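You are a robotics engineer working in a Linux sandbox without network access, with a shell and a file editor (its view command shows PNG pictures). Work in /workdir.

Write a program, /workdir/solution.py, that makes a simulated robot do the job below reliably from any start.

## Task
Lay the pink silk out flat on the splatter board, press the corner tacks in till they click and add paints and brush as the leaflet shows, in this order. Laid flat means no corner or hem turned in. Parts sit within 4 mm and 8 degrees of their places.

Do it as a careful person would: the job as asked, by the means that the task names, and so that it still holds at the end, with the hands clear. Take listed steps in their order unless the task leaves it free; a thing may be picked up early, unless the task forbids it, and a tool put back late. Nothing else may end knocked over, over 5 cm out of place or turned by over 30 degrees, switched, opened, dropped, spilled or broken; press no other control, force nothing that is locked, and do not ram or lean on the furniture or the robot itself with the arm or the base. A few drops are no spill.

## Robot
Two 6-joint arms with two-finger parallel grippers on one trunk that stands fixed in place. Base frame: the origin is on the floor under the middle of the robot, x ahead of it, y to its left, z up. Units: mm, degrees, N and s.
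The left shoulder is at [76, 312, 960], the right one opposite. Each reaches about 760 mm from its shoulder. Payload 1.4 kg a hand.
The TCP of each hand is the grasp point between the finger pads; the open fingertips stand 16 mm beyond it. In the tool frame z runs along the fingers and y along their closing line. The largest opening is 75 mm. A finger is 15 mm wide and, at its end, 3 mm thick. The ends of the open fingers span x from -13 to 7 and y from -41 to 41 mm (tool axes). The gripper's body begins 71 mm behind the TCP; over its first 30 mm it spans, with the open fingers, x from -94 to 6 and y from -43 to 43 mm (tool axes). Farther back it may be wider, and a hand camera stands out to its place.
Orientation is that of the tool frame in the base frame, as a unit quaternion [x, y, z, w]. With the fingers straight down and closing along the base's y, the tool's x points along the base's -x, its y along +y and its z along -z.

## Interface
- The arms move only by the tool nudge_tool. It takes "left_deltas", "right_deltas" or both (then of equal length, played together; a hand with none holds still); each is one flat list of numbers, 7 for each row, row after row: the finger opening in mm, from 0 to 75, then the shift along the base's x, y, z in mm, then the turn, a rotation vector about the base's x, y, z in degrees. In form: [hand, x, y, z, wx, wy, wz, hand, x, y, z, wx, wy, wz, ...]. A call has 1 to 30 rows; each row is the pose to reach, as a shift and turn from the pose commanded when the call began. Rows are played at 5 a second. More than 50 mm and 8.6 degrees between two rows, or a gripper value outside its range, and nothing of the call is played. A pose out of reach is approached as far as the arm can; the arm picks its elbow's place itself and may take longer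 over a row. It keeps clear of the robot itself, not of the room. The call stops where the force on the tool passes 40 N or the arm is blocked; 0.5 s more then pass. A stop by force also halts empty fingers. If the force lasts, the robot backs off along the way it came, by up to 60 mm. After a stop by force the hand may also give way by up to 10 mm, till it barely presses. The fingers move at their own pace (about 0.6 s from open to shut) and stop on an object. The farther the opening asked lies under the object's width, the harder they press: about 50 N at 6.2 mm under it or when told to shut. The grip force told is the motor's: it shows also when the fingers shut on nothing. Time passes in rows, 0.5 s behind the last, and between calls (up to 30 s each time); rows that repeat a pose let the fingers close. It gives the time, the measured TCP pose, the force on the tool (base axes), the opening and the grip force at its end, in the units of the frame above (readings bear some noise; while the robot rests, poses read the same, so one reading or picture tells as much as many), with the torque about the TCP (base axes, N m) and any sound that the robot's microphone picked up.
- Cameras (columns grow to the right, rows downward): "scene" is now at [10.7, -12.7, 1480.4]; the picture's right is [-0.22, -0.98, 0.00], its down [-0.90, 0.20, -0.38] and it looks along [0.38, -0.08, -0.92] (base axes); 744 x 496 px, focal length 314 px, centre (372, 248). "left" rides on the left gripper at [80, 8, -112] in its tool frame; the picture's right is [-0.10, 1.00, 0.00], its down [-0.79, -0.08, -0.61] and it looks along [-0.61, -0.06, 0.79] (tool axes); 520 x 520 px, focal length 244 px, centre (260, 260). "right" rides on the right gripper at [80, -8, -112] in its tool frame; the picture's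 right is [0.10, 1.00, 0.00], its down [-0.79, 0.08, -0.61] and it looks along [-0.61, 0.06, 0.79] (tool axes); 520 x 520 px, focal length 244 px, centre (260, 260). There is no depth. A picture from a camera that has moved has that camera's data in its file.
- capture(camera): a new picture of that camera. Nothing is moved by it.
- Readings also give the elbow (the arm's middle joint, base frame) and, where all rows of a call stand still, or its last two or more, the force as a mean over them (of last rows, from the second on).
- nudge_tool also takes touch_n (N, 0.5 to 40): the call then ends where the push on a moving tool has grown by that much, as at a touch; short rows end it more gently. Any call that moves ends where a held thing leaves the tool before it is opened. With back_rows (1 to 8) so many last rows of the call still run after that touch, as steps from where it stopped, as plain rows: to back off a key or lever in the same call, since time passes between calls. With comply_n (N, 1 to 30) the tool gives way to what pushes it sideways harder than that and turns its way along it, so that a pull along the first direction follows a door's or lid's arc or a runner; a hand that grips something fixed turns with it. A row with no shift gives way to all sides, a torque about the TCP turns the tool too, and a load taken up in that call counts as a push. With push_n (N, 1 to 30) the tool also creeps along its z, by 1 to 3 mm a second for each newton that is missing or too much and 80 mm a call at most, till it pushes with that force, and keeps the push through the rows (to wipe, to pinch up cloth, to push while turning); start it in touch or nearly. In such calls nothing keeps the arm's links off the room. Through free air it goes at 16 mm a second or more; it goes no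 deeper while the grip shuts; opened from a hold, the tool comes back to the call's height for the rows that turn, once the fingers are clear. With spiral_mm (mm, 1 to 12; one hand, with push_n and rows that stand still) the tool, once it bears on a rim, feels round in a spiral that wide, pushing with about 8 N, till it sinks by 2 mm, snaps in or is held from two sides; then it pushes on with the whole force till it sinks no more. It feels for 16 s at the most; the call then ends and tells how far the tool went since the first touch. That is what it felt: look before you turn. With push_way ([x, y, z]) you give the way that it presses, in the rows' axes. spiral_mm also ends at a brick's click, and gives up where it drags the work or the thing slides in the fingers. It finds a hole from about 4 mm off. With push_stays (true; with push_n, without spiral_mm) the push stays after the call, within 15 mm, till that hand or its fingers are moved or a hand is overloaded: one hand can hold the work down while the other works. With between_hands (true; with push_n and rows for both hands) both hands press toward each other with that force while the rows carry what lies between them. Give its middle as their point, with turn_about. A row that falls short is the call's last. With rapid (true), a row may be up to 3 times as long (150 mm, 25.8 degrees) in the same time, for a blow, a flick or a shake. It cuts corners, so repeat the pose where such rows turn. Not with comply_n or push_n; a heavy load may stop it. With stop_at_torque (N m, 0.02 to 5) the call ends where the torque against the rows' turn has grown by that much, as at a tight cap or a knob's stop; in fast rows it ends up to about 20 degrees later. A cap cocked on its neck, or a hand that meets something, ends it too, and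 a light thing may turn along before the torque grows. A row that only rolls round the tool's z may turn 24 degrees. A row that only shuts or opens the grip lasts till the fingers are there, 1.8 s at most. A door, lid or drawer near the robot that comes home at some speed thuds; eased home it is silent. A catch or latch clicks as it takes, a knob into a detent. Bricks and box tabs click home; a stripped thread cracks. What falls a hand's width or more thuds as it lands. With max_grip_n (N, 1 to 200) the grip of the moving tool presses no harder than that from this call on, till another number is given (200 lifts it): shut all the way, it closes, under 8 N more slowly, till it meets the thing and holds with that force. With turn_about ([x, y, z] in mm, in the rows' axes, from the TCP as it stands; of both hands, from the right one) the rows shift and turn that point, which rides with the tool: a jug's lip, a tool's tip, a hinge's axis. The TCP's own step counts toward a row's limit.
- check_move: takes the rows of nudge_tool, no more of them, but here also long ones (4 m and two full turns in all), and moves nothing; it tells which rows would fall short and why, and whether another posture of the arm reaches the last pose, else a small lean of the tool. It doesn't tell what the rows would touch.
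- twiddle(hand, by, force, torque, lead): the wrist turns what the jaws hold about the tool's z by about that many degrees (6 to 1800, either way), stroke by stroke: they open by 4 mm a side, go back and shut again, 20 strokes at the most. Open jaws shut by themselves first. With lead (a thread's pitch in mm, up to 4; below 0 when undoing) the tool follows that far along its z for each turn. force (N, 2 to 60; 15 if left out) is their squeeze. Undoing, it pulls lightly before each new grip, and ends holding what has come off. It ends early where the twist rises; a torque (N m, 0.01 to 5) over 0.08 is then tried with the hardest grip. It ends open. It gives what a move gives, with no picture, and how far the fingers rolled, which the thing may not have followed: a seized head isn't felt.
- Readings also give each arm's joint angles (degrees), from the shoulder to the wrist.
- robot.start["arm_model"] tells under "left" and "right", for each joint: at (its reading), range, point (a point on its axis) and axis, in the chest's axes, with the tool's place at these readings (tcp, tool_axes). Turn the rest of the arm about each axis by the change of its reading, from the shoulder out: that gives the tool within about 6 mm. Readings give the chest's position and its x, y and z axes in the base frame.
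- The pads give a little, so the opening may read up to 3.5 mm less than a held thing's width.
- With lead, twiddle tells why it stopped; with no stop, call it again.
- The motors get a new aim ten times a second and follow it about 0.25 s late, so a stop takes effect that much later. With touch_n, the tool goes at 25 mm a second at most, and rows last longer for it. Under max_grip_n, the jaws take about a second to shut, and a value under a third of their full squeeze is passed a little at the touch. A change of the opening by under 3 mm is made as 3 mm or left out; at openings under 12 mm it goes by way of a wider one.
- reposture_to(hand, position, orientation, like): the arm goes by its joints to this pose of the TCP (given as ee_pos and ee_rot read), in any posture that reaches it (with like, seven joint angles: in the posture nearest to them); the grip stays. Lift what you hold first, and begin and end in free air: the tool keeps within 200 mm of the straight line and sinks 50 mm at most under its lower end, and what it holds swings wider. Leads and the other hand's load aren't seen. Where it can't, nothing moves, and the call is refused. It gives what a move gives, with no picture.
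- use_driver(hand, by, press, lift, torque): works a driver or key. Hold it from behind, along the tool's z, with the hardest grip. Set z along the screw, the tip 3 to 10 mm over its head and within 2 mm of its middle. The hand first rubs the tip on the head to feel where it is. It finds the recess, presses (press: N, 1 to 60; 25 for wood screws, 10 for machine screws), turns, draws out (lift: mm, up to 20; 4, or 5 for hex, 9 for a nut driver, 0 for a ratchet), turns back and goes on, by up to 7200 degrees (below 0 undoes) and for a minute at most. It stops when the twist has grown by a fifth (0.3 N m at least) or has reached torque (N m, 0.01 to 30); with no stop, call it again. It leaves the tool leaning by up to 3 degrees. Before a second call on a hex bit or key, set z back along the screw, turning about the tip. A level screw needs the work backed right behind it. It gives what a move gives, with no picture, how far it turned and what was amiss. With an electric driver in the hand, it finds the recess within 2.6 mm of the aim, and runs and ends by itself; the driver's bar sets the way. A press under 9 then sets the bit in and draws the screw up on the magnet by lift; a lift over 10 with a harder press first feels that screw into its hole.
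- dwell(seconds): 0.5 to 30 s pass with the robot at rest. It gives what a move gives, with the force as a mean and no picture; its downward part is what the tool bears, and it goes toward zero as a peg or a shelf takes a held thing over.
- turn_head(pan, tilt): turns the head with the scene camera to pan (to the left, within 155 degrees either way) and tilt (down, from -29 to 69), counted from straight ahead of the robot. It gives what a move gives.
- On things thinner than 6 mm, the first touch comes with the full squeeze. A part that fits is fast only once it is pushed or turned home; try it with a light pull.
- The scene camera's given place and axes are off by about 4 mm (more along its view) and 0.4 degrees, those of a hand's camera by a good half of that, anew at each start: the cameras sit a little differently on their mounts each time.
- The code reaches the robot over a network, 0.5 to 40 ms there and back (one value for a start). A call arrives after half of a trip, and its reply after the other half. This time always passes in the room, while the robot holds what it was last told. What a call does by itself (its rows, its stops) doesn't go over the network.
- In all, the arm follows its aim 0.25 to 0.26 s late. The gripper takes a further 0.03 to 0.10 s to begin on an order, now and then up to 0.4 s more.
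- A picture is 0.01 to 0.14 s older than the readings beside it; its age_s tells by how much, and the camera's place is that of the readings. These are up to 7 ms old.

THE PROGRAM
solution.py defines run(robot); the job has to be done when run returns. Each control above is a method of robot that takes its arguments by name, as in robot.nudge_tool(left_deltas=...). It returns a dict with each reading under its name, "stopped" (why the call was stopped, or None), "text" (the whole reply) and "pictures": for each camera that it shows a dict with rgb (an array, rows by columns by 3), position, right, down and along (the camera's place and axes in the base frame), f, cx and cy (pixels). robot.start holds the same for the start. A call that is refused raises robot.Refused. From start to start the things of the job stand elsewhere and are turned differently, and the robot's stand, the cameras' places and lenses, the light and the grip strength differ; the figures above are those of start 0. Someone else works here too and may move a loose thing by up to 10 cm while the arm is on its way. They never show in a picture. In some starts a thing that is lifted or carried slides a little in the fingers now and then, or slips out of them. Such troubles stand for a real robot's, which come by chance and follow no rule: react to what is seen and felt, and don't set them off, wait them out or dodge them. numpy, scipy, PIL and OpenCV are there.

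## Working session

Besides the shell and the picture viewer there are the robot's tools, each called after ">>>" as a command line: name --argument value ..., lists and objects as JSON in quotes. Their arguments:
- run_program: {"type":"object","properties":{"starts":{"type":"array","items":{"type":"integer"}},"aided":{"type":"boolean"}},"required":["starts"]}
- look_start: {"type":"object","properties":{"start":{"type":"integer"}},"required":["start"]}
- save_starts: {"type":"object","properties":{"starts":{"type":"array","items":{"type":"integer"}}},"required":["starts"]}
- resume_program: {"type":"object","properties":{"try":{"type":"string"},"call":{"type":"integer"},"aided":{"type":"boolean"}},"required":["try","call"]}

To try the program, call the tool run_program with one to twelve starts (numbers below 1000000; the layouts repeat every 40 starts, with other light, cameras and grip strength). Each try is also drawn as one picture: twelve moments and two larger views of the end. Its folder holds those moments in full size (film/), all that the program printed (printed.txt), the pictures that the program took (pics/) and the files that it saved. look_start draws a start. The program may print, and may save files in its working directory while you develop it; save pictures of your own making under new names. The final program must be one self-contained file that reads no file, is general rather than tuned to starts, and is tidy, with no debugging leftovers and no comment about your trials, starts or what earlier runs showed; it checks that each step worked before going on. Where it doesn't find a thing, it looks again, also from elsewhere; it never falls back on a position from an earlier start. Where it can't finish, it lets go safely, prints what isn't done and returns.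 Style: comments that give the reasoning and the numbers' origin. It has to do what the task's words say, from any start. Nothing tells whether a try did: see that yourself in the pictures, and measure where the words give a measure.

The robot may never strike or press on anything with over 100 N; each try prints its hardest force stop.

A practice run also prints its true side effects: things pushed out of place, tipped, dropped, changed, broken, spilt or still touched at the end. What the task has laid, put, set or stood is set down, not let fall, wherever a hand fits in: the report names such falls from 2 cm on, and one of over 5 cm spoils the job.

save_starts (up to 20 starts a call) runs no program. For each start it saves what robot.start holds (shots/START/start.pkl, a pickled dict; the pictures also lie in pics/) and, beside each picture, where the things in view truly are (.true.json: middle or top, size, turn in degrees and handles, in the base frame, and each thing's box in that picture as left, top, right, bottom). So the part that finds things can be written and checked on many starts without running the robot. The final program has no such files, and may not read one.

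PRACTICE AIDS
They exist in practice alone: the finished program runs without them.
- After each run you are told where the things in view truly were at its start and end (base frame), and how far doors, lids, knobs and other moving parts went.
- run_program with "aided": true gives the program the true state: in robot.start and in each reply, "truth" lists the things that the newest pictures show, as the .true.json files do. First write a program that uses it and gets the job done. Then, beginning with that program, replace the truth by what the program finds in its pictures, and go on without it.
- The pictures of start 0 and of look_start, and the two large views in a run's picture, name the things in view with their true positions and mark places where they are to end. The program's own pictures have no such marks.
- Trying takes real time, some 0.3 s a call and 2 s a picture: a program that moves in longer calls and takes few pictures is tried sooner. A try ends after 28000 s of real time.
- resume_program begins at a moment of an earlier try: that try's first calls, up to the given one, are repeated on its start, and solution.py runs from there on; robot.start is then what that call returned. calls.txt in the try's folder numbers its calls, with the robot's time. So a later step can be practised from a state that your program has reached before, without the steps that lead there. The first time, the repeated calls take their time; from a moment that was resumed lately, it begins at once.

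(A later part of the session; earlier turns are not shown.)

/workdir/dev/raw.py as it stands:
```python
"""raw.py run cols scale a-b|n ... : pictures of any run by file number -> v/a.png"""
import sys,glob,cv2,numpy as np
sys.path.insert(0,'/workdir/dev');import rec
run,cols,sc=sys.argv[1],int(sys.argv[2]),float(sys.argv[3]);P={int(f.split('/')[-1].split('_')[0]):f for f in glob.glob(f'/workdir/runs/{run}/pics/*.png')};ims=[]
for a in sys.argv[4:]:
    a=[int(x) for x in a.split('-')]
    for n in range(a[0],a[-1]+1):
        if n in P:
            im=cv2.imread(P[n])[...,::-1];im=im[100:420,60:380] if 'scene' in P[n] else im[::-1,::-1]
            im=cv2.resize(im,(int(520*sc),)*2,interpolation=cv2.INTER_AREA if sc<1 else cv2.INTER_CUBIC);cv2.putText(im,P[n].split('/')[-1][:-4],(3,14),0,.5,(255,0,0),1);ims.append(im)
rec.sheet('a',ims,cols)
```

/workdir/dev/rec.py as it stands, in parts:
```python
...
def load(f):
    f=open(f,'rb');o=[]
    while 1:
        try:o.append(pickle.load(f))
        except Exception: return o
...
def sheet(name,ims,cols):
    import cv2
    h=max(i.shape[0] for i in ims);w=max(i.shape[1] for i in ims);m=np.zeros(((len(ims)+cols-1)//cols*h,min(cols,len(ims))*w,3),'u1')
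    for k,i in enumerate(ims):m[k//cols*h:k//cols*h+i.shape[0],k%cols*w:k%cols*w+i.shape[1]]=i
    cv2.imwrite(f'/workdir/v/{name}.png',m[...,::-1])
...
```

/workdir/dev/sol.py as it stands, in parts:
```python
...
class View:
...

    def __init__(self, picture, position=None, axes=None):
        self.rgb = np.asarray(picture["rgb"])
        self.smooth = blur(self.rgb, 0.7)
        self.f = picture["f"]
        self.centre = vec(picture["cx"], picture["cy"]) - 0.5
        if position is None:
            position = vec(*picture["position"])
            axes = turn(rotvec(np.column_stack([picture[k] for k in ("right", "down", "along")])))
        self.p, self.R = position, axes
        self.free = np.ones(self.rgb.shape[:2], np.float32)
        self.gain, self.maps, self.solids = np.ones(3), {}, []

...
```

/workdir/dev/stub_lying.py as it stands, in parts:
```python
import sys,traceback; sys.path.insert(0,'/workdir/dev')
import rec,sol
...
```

View /workdir/v/a.png

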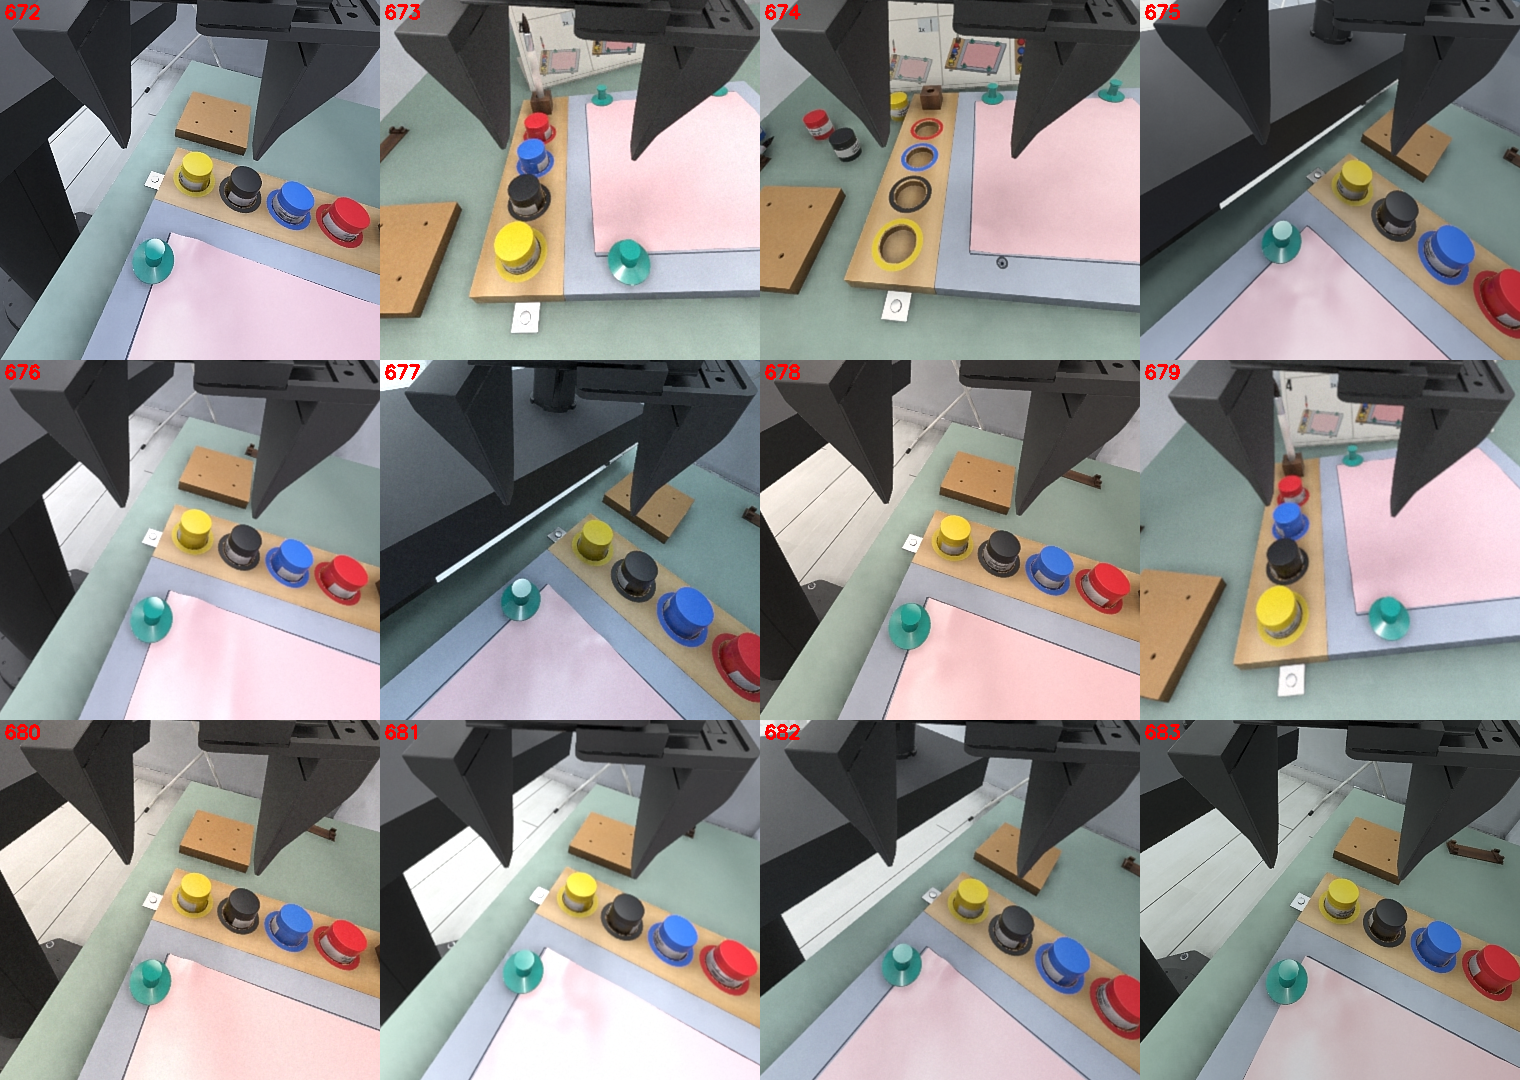

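View /workdir/v/b.png

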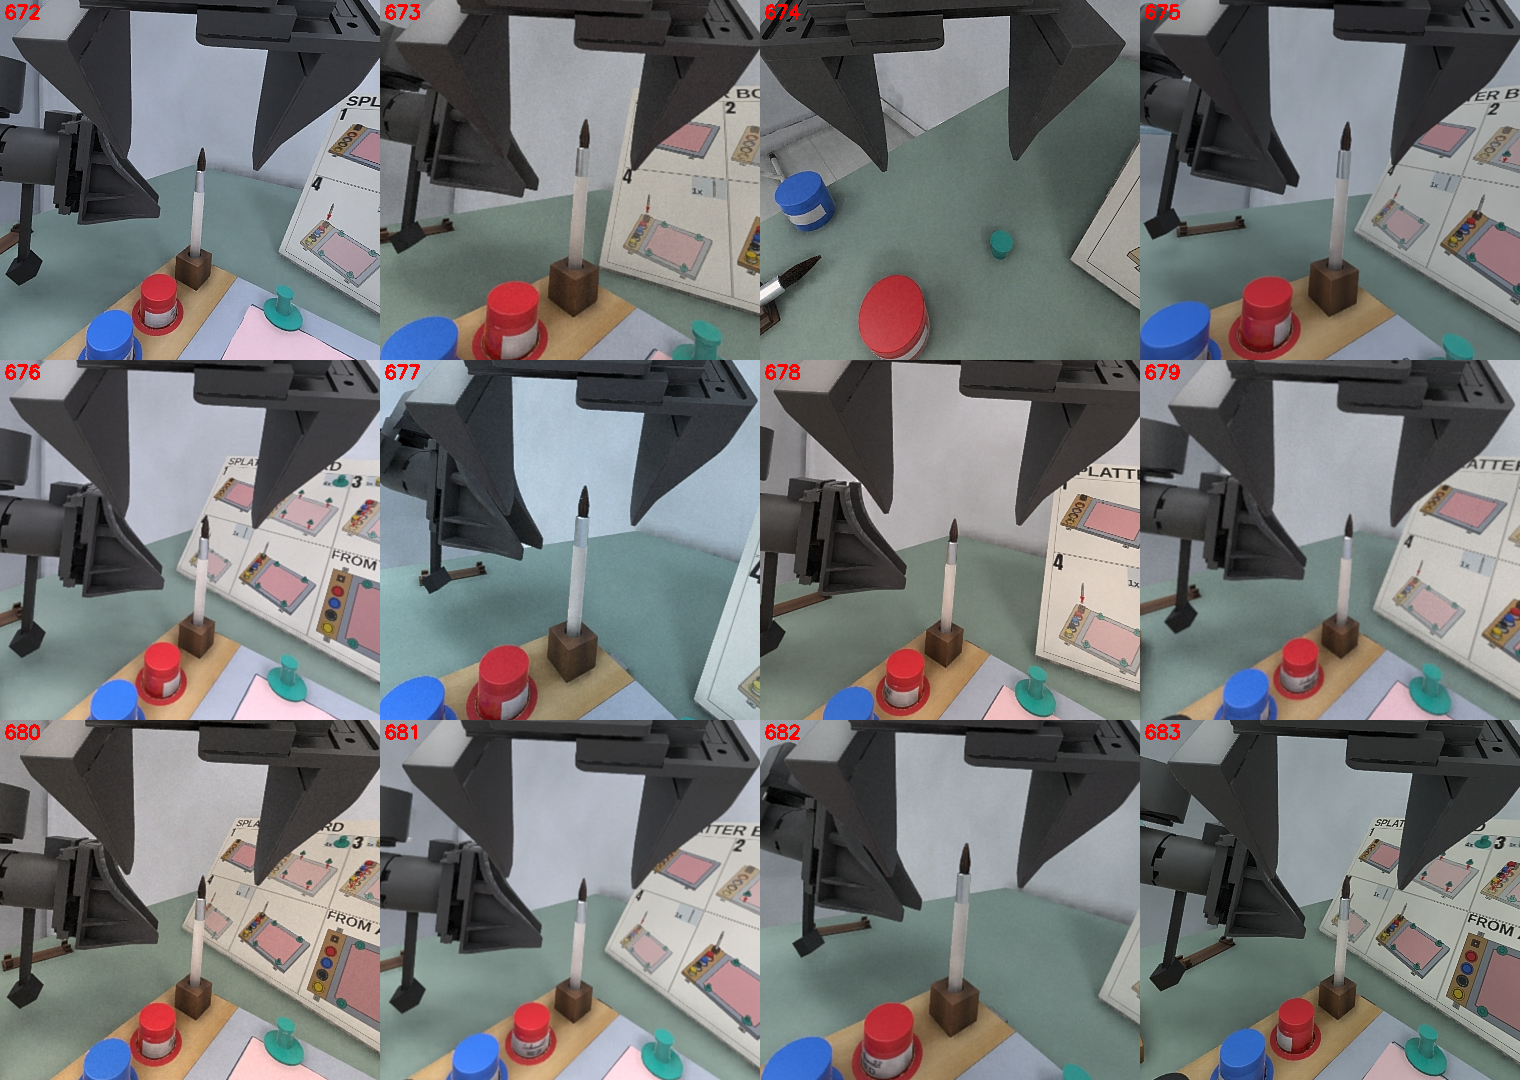

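View /workdir/runs/069_start674/film.png

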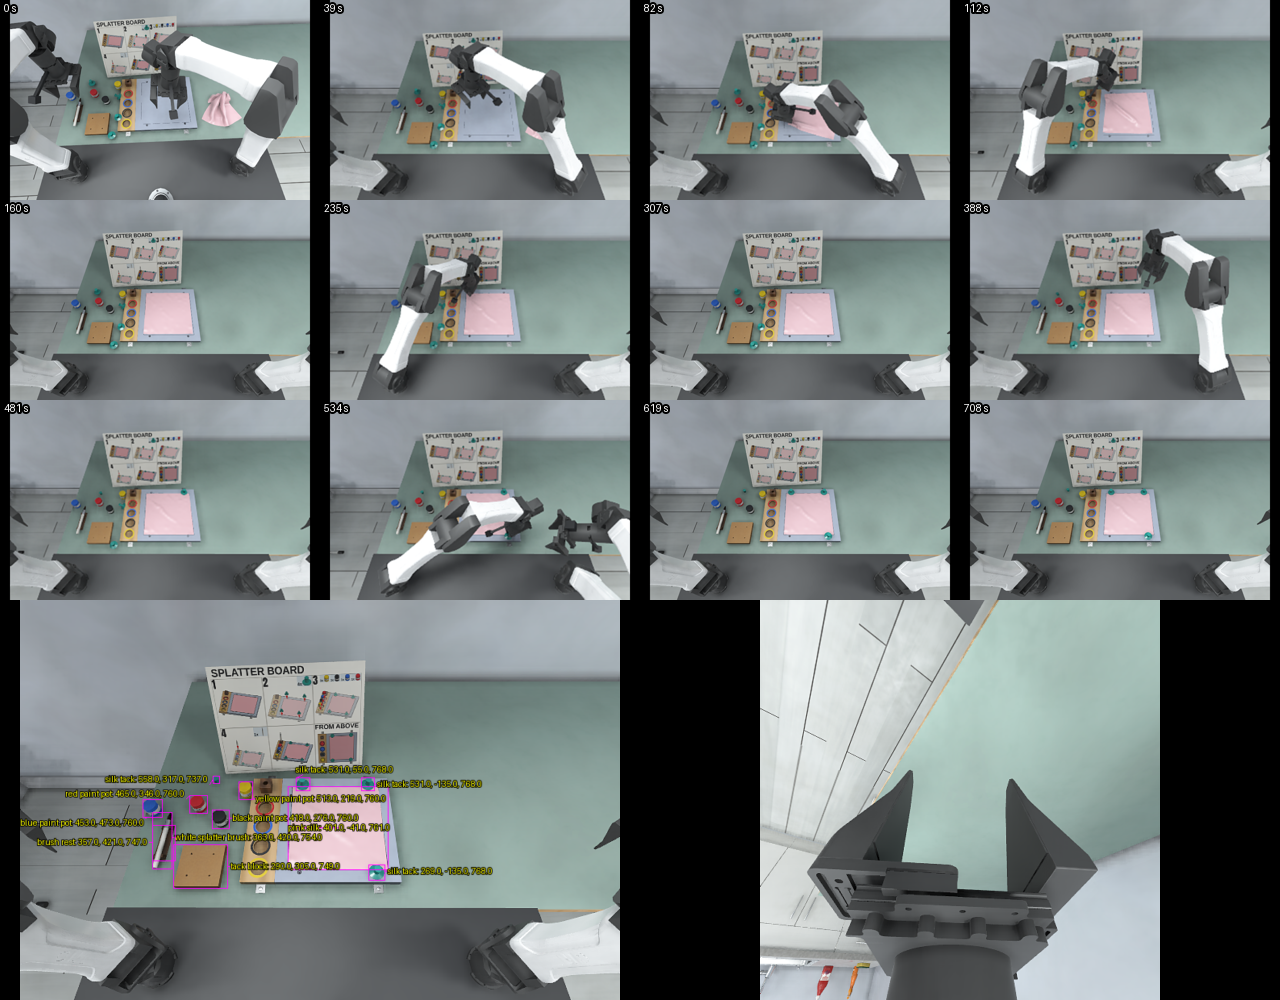

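```bash
cd /workdir/dev; cat > silks.py <<'E'
import sys,glob,json,cv2,numpy as np
sys.path.insert(0,'/workdir/dev');import rec
A=[]
for d in sorted(glob.glob('/workdir/runs/'+sys.argv[1])):
    P=sorted(glob.glob(d+'/pics/*scene.png'),key=lambda f:int(f.split('/')[-1].split('_')[0]))
    f=P[-1];im=cv2.imread(f)[...,::-1];j=json.load(open(f[:-4]+'.json'));B=rec.LAY[int(d[-3:])%40][0]
    g=np.stack(np.meshgrid(np.linspace(170,-170,380),np.linspace(170,-170,380),indexing='ij'),-1);X=np.dstack([g,np.zeros(g.shape[:2])])+B-np.array(j['position'])
    z=X@np.array(j['along']);u=X@np.array(j['right'])/z*j['f']+j['cx'];v=X@np.array(j['down'])/z*j['f']+j['cy']
    o=cv2.remap(im,np.float32(u),np.float32(v),cv2.INTER_CUBIC).copy();cv2.putText(o,d[-3:],(4,18),0,.6,(255,0,0),2);A.append(o)
rec.sheet('b',A,4)
E
python3 silks.py '069*'; ls ../runs/069_start674/pics | grep scene | tr '\n' ' '; echo; for s in 672 673 674 675 676 677 678 679 680 681 682 683; do echo -n "$s scene pics: "; ls ../runs/069_start$s/pics | grep scene | sed 's/_scene.png//' | grep -v json | sort -n | tr '\n' ' '; echo; done
```

```text
000_scene.json 000_scene.png 005_scene.json 005_scene.png 006_scene.json 006_scene.png 041_scene.json 041_scene.png 067_scene.json 067_scene.png 083_scene.json 083_scene.png 100_scene.json 100_scene.png 117_scene.json 117_scene.png 133_scene.json 133_scene.png 148_scene.json 148_scene.png 165_scene.json 165_scene.png 181_scene.json 181_scene.png 197_scene.json 197_scene.png 213_scene.json 213_scene.png 214_scene.json 214_scene.png 227_scene.json 227_scene.png 255_scene.json 255_scene.png 284_scene.json 284_scene.png 334_scene.json 334_scene.png 383_scene.json 383_scene.png 433_scene.json 433_scene.png 444_scene.json 444_scene.png 470_scene.json 470_scene.png 
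672 scene pics: 000 005 006 041 067 087 104 122 139 140 154 240 291 345 398 630 652 
673 scene pics: 000 005 006 041 067 085 104 121 137 153 169 185 201 217 233 249 265 266 279 335 388 447 473 527 587 818 839 
674 scene pics: 000 005 006 041 067 083 100 117 133 148 165 181 197 213 214 227 255 284 334 383 433 444 470 
675 scene pics: 000 005 006 041 070 089 106 125 141 154 169 183 199 215 230 231 244 301 347 397 481 748 770 
676 scene pics: 000 005 006 041 068 088 103 119 136 154 171 172 185 245 302 355 410 637 659 
677 scene pics: 000 005 006 040 068 084 098 115 133 149 169 186 205 221 238 256 272 291 307 308 320 369 418 470 522 746 768 
678 scene pics: 000 005 006 041 067 083 098 113 129 143 161 178 192 208 224 240 258 276 291 307 308 321 373 428 477 525 814 835 
679 scene pics: 000 005 006 040 067 086 100 117 133 147 162 163 176 229 257 314 369 419 472 698 719 
680 scene pics: 000 005 006 041 067 082 097 112 127 143 144 158 217 262 317 364 637 659 
681 scene pics: 000 005 006 040 066 082 097 117 133 148 163 179 180 193 249 305 351 402 637 658 
682 scene pics: 000 005 006 040 066 081 102 119 136 151 167 184 199 217 232 249 265 266 279 324 368 419 464 687 709 
683 scene pics: 000 005 006 041 068 089 105 120 136 153 168 182 198 214 231 244 261 278 294 311 326 327 339 393 448 496 544 815 836 
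```

View /workdir/v/b.png

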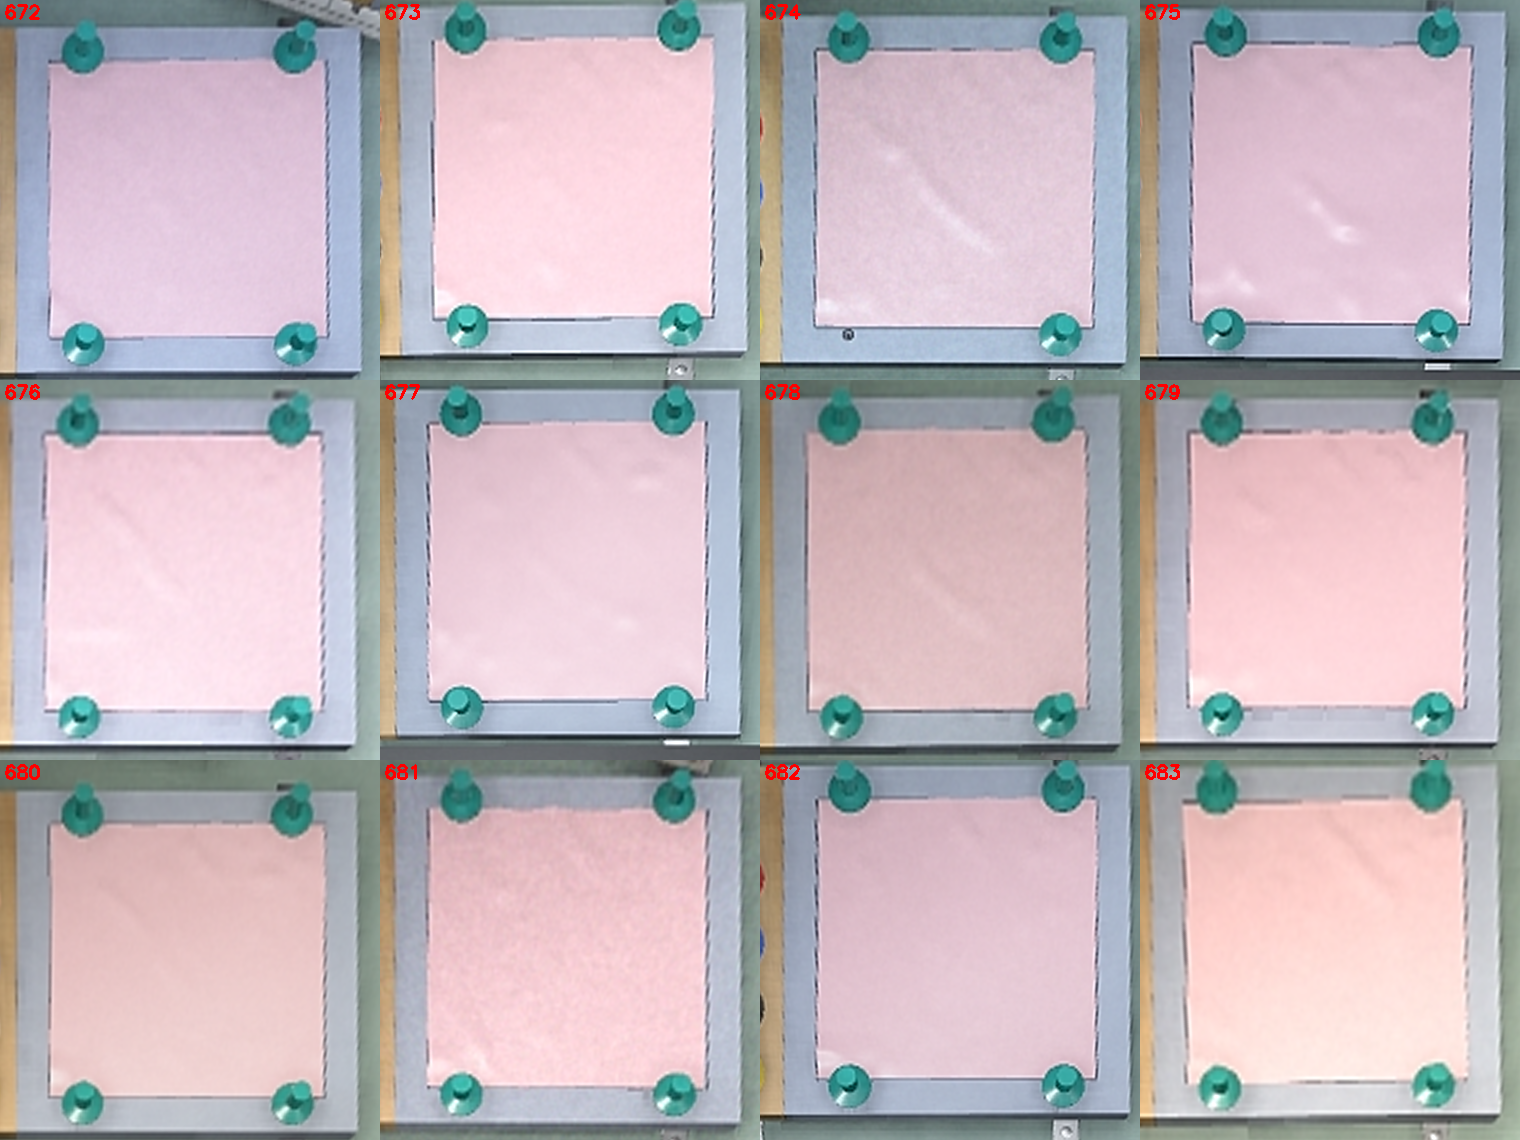

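```bash
cd /workdir/dev; python3 raw.py 069_start674 6 0.5 227-262; cp ../v/a.png ../v/c.png;  python3 raw.py 069_start673 6 0.5 388-450;  cp ../v/a.png ../v/d.png; python3 raw.py 069_start679 6 0.5 176-235; cp ../v/a.png ../v/e.png
```

```text
(no output)
```

View /workdir/v/c.png

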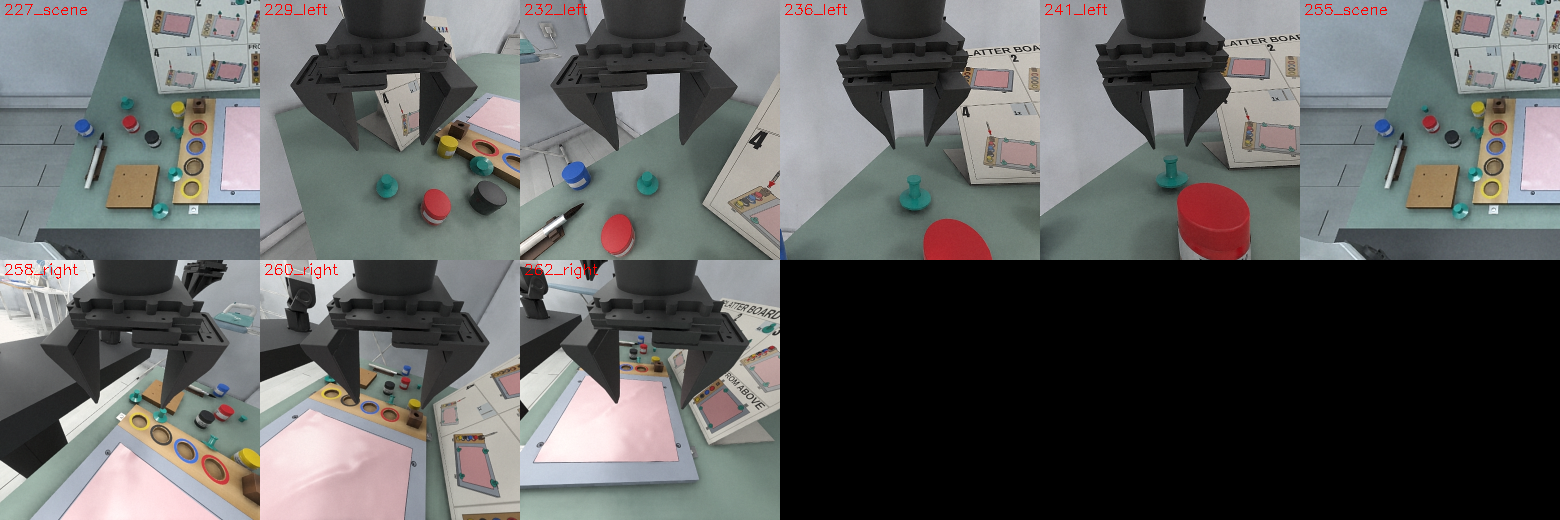

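View /workdir/v/d.png

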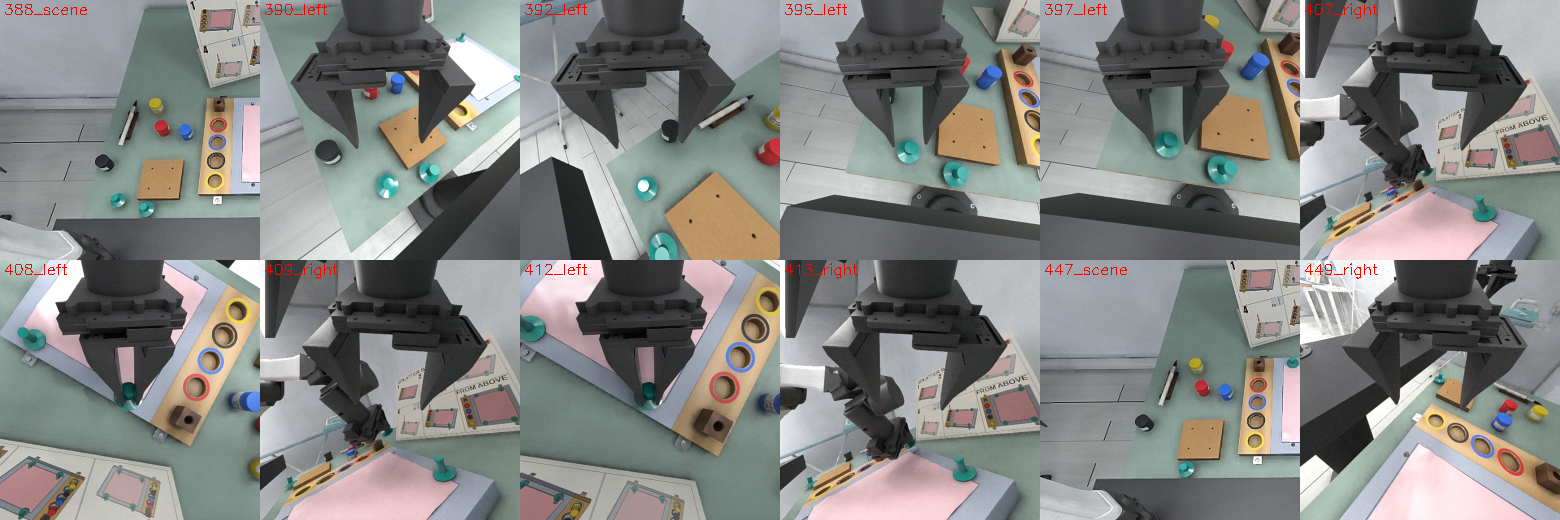

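View /workdir/v/e.png

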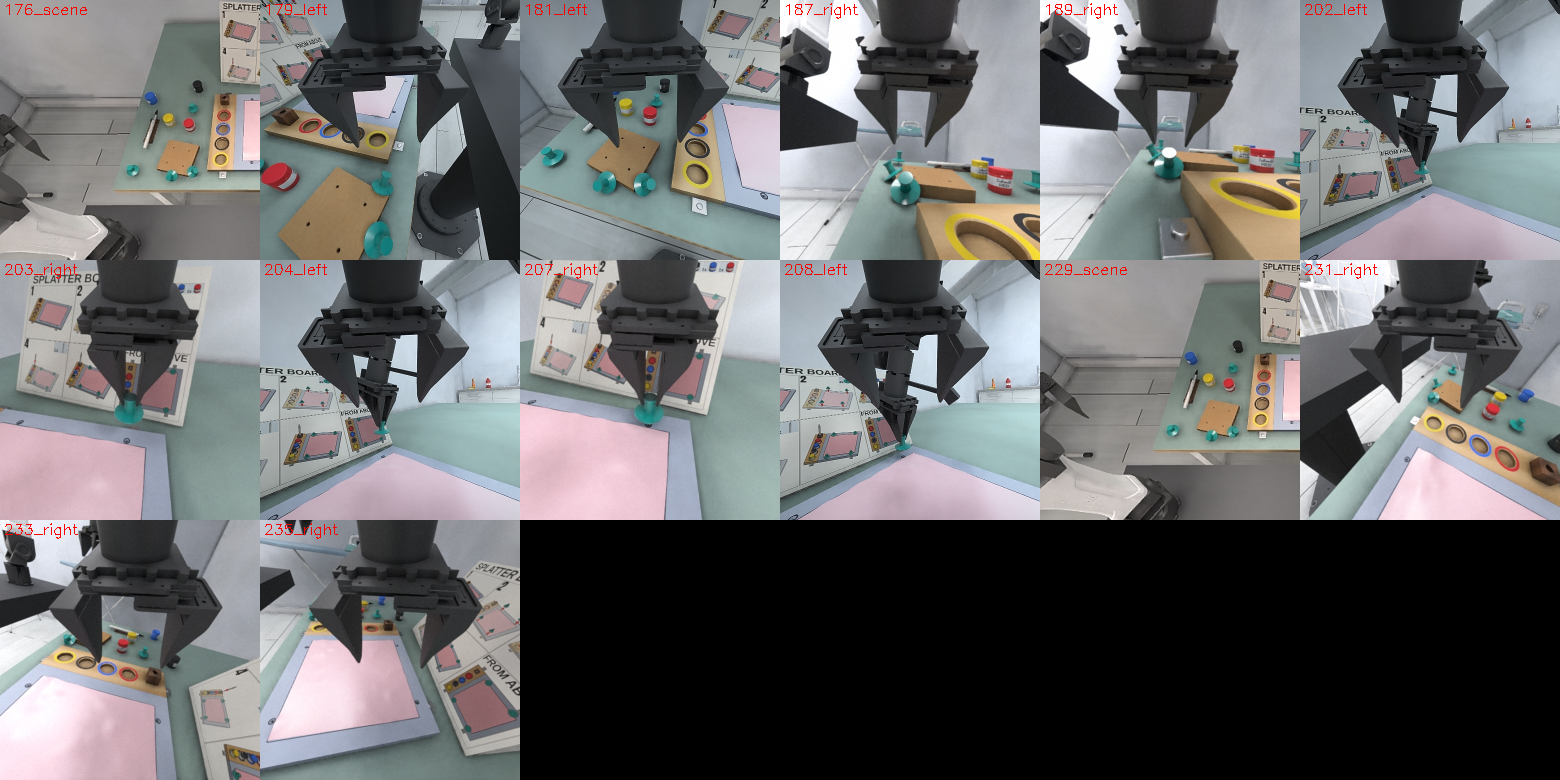

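```bash
cd /workdir/runs; ls 069_start674; python3 - <<'E'
import json,glob
def show(run,a,b):
    print(run)
    L=open(f'{run}/calls.txt').read().split('\n')
    print(' | '.join(' '.join(l.split()[:2])+l.split()[3][0] for l in L if l and a<=int(l.split()[0])<=b))
show('069_start674',208,235)
show('069_start679',180,212)
show('069_start673',380,420)
for s in range(672,684):
    n=sorted(int(f.split('/')[-1].split('_')[0]) for f in glob.glob(f'069_start{s}/pics/*.png'));sc=sorted(int(f.split('/')[-1].split('_')[0]) for f in glob.glob(f'069_start{s}/pics/*scene.png'))
    gaps=[(a,b) for a,b in zip(n,n[1:]) if b-a>24 and a>150]
    print(s,'last phase',sc[-3],sc[-2],'long gaps',gaps)
E
```

```text
calls.txt
film
film.png
pics
printed.txt
solution.py
069_start674
208 333.0n | 209 333.0c | 210 334.3n | 211 335.0n | 212 335.7n | 213 336.7n | 214 337.8n | 215 339.0n | 216 339.9n | 217 340.8n | 218 341.8n | 219 342.9n | 220 343.8n | 221 347.1n | 222 347.1c | 223 351.2n | 224 354.7n | 225 354.7c | 226 356.9n | 227 356.9c | 228 359.1n | 229 359.1c | 230 361.3n | 231 361.3c | 232 367.2n | 233 370.0n | 234 370.1c | 235 372.6n
069_start679
180 317.7n | 181 318.6n | 182 324.9n | 183 329.1n | 184 330.2n | 185 332.1n | 186 333.0n | 187 333.9n | 188 335.0n | 189 335.9n | 190 336.9n | 191 337.8n | 192 338.7n | 193 339.8n | 194 340.7n | 195 344.4n | 196 347.9n | 197 347.9c | 198 354.4n | 199 354.4c | 200 356.6n | 201 356.6c | 202 358.7n | 203 358.7c | 204 360.9n | 205 360.9c | 206 366.3n | 207 369.4n | 208 369.4c | 209 371.7n | 210 371.7c | 211 373.9n | 212 373.9c
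069_start673
380 608.2n | 381 609.9n | 382 610.7n | 383 611.8n | 384 613.0n | 385 614.1n | 386 615.2n | 387 616.4n | 388 617.5n | 389 618.7n | 390 619.8n | 391 620.9n | 392 622.1n | 393 624.8n | 394 625.8n | 395 626.9n | 396 628.0n | 397 628.9n | 398 629.8n | 399 630.8n | 400 631.9n | 401 633.0n | 402 637.2n | 403 641.1n | 404 645.9n | 405 646.0c | 406 652.6n | 407 652.6c | 408 654.8n | 409 654.9c | 410 657.2n | 411 657.3c | 412 659.5n | 413 659.5c | 414 665.0n | 415 668.2n | 416 668.3c | 417 670.9n | 418 670.9c | 419 673.1n | 420 673.2c
672 last phase 398 630 long gaps []
673 last phase 587 818 long gaps [(413, 447)]
674 last phase 433 444 long gaps []
675 last phase 481 748 long gaps []
676 last phase 410 637 long gaps []
677 last phase 522 746 long gaps []
678 last phase 525 814 long gaps []
679 last phase 472 698 long gaps []
680 last phase 364 637 long gaps []
681 last phase 402 637 long gaps []
682 last phase 464 687 long gaps []
683 last phase 544 815 long gaps []
```

```bash
cd /workdir/dev; python3 raw.py 069_start678 10 0.3 525-814; cp ../v/a.png ../v/c.png; python3 raw.py 069_start675 10 0.3 397-748;  cp ../v/a.png ../v/d.png
```

```text
(no output)
```

View /workdir/v/c.png

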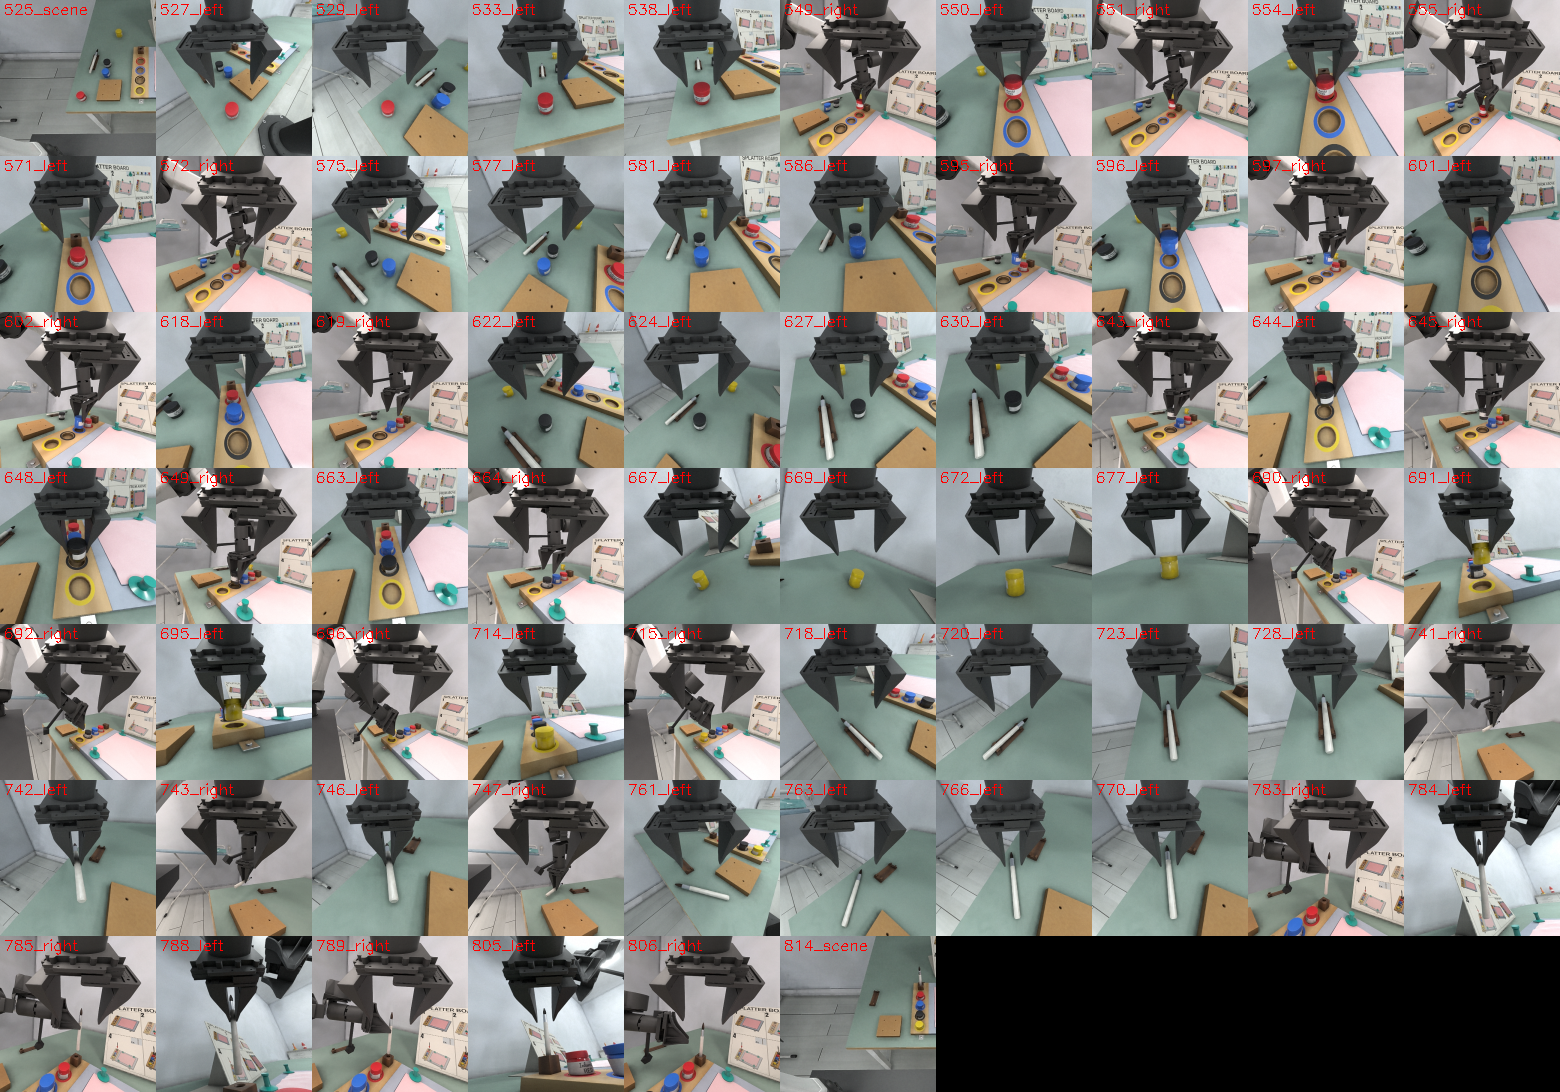

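View /workdir/v/d.png

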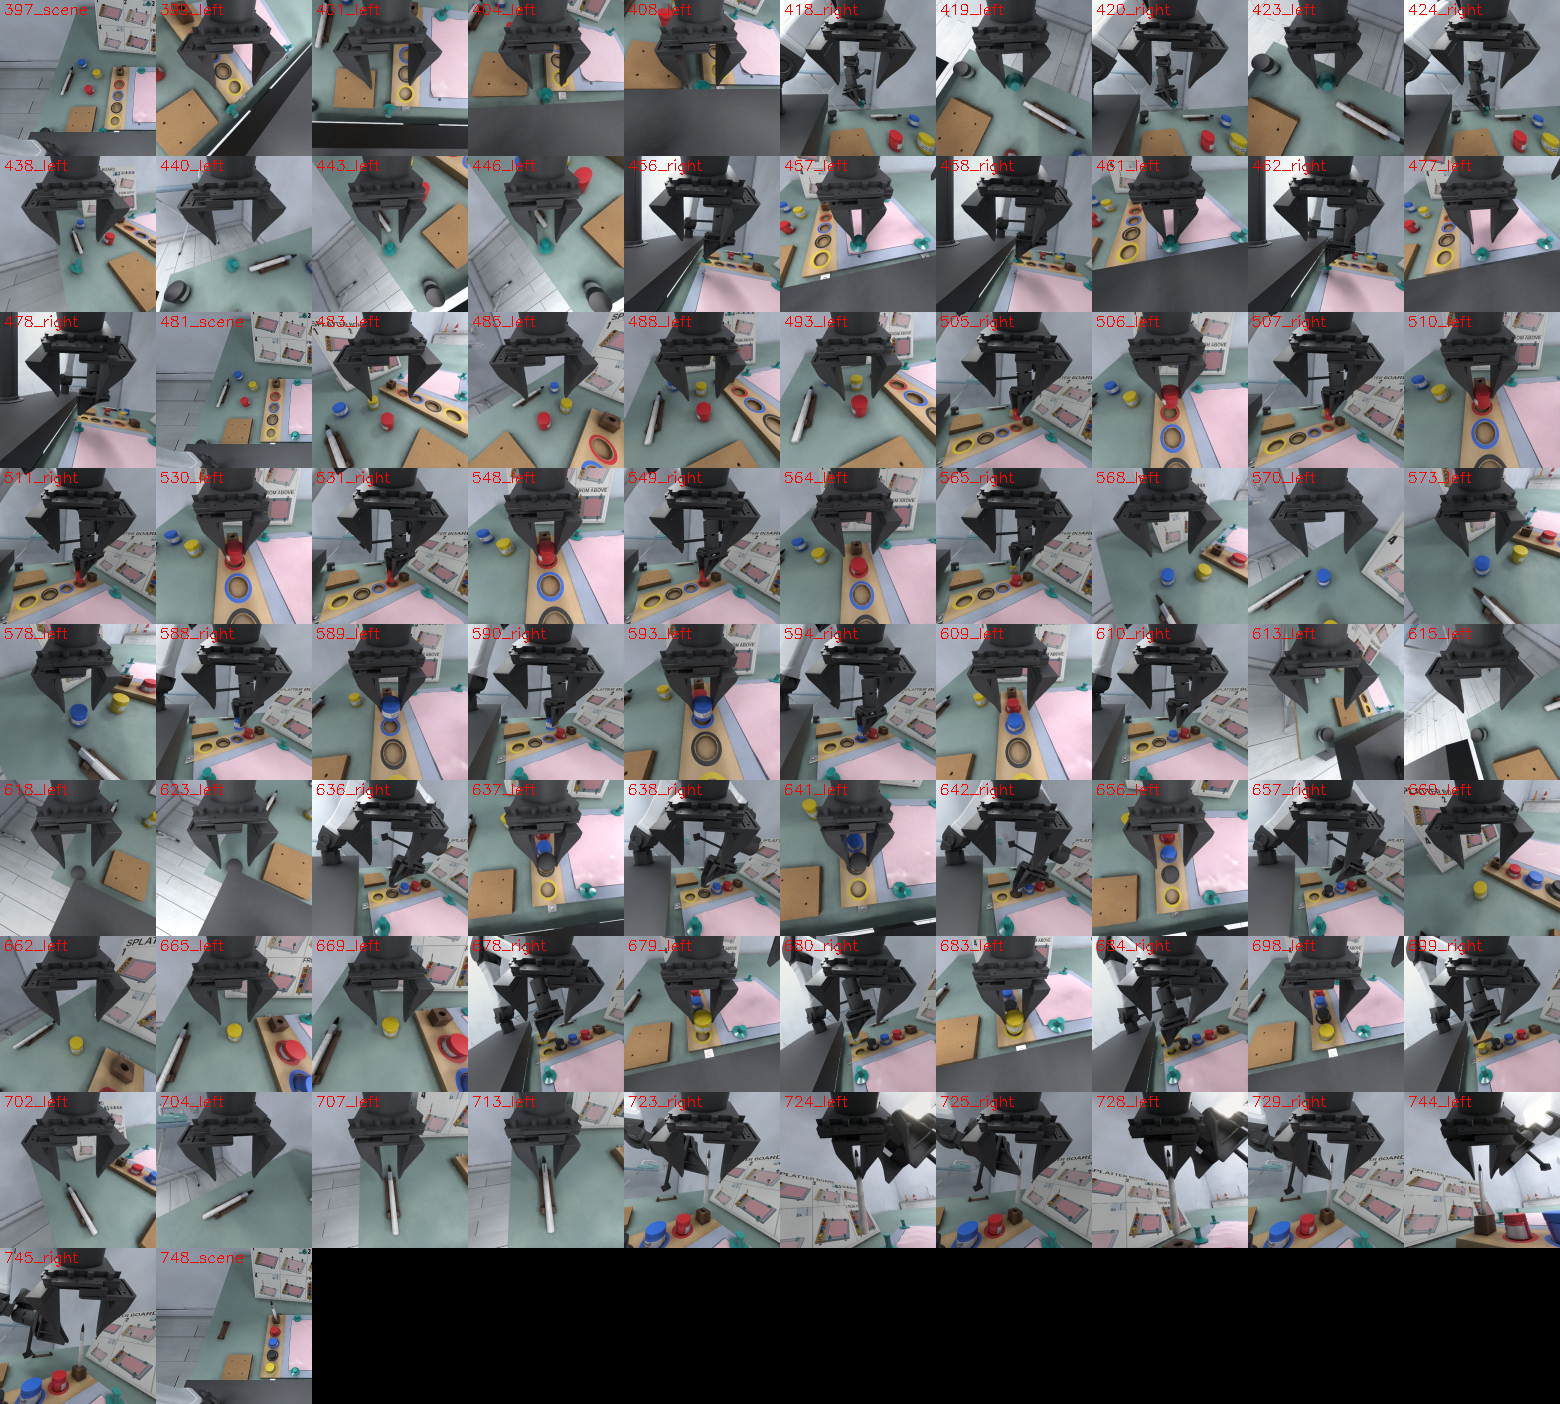

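```bash
cd /workdir/dev; python3 raw.py 069_start673 6 0.5 447-527; cat > stub_peek.py <<'E'
def run(robot):
    s=robot.start
    print({k:s.get(k) for k in ('t','left_ee_pos','left_gripper_width','left_grasp_force','left_ft_force','stopped')}); print(s['text'][-300:])
    for cam in ('left','scene'):
        r=robot.capture(camera=cam)
        print(cam,[(t['centre'],t.get('tilt')) for t in r['truth'] if 'tack' in t['name'] and 'block' not in t['name']])
E
cp stub_peek.py ../solution.py; sed -n 196,222p ../runs/069_start674/calls.txt | tr '\n' '|'
```

```text
196 307.4 s capture|197 319.9 s nudge_tool|198 319.9 s capture|199 324.2 s nudge_tool|200 324.2 s capture|201 326.5 s check_move|202 329.2 s nudge_tool|203 329.9 s nudge_tool|204 329.9 s capture|205 330.8 s nudge_tool|206 331.6 s nudge_tool|207 332.3 s nudge_tool|208 333.0 s nudge_tool|209 333.0 s capture|210 334.3 s nudge_tool|211 335.0 s nudge_tool|212 335.7 s nudge_tool|213 336.7 s nudge_tool|214 337.8 s nudge_tool|215 339.0 s nudge_tool|216 339.9 s nudge_tool|217 340.8 s nudge_tool|218 341.8 s nudge_tool|219 342.9 s nudge_tool|220 343.8 s nudge_tool|221 347.1 s nudge_tool|222 347.1 s capture|
```

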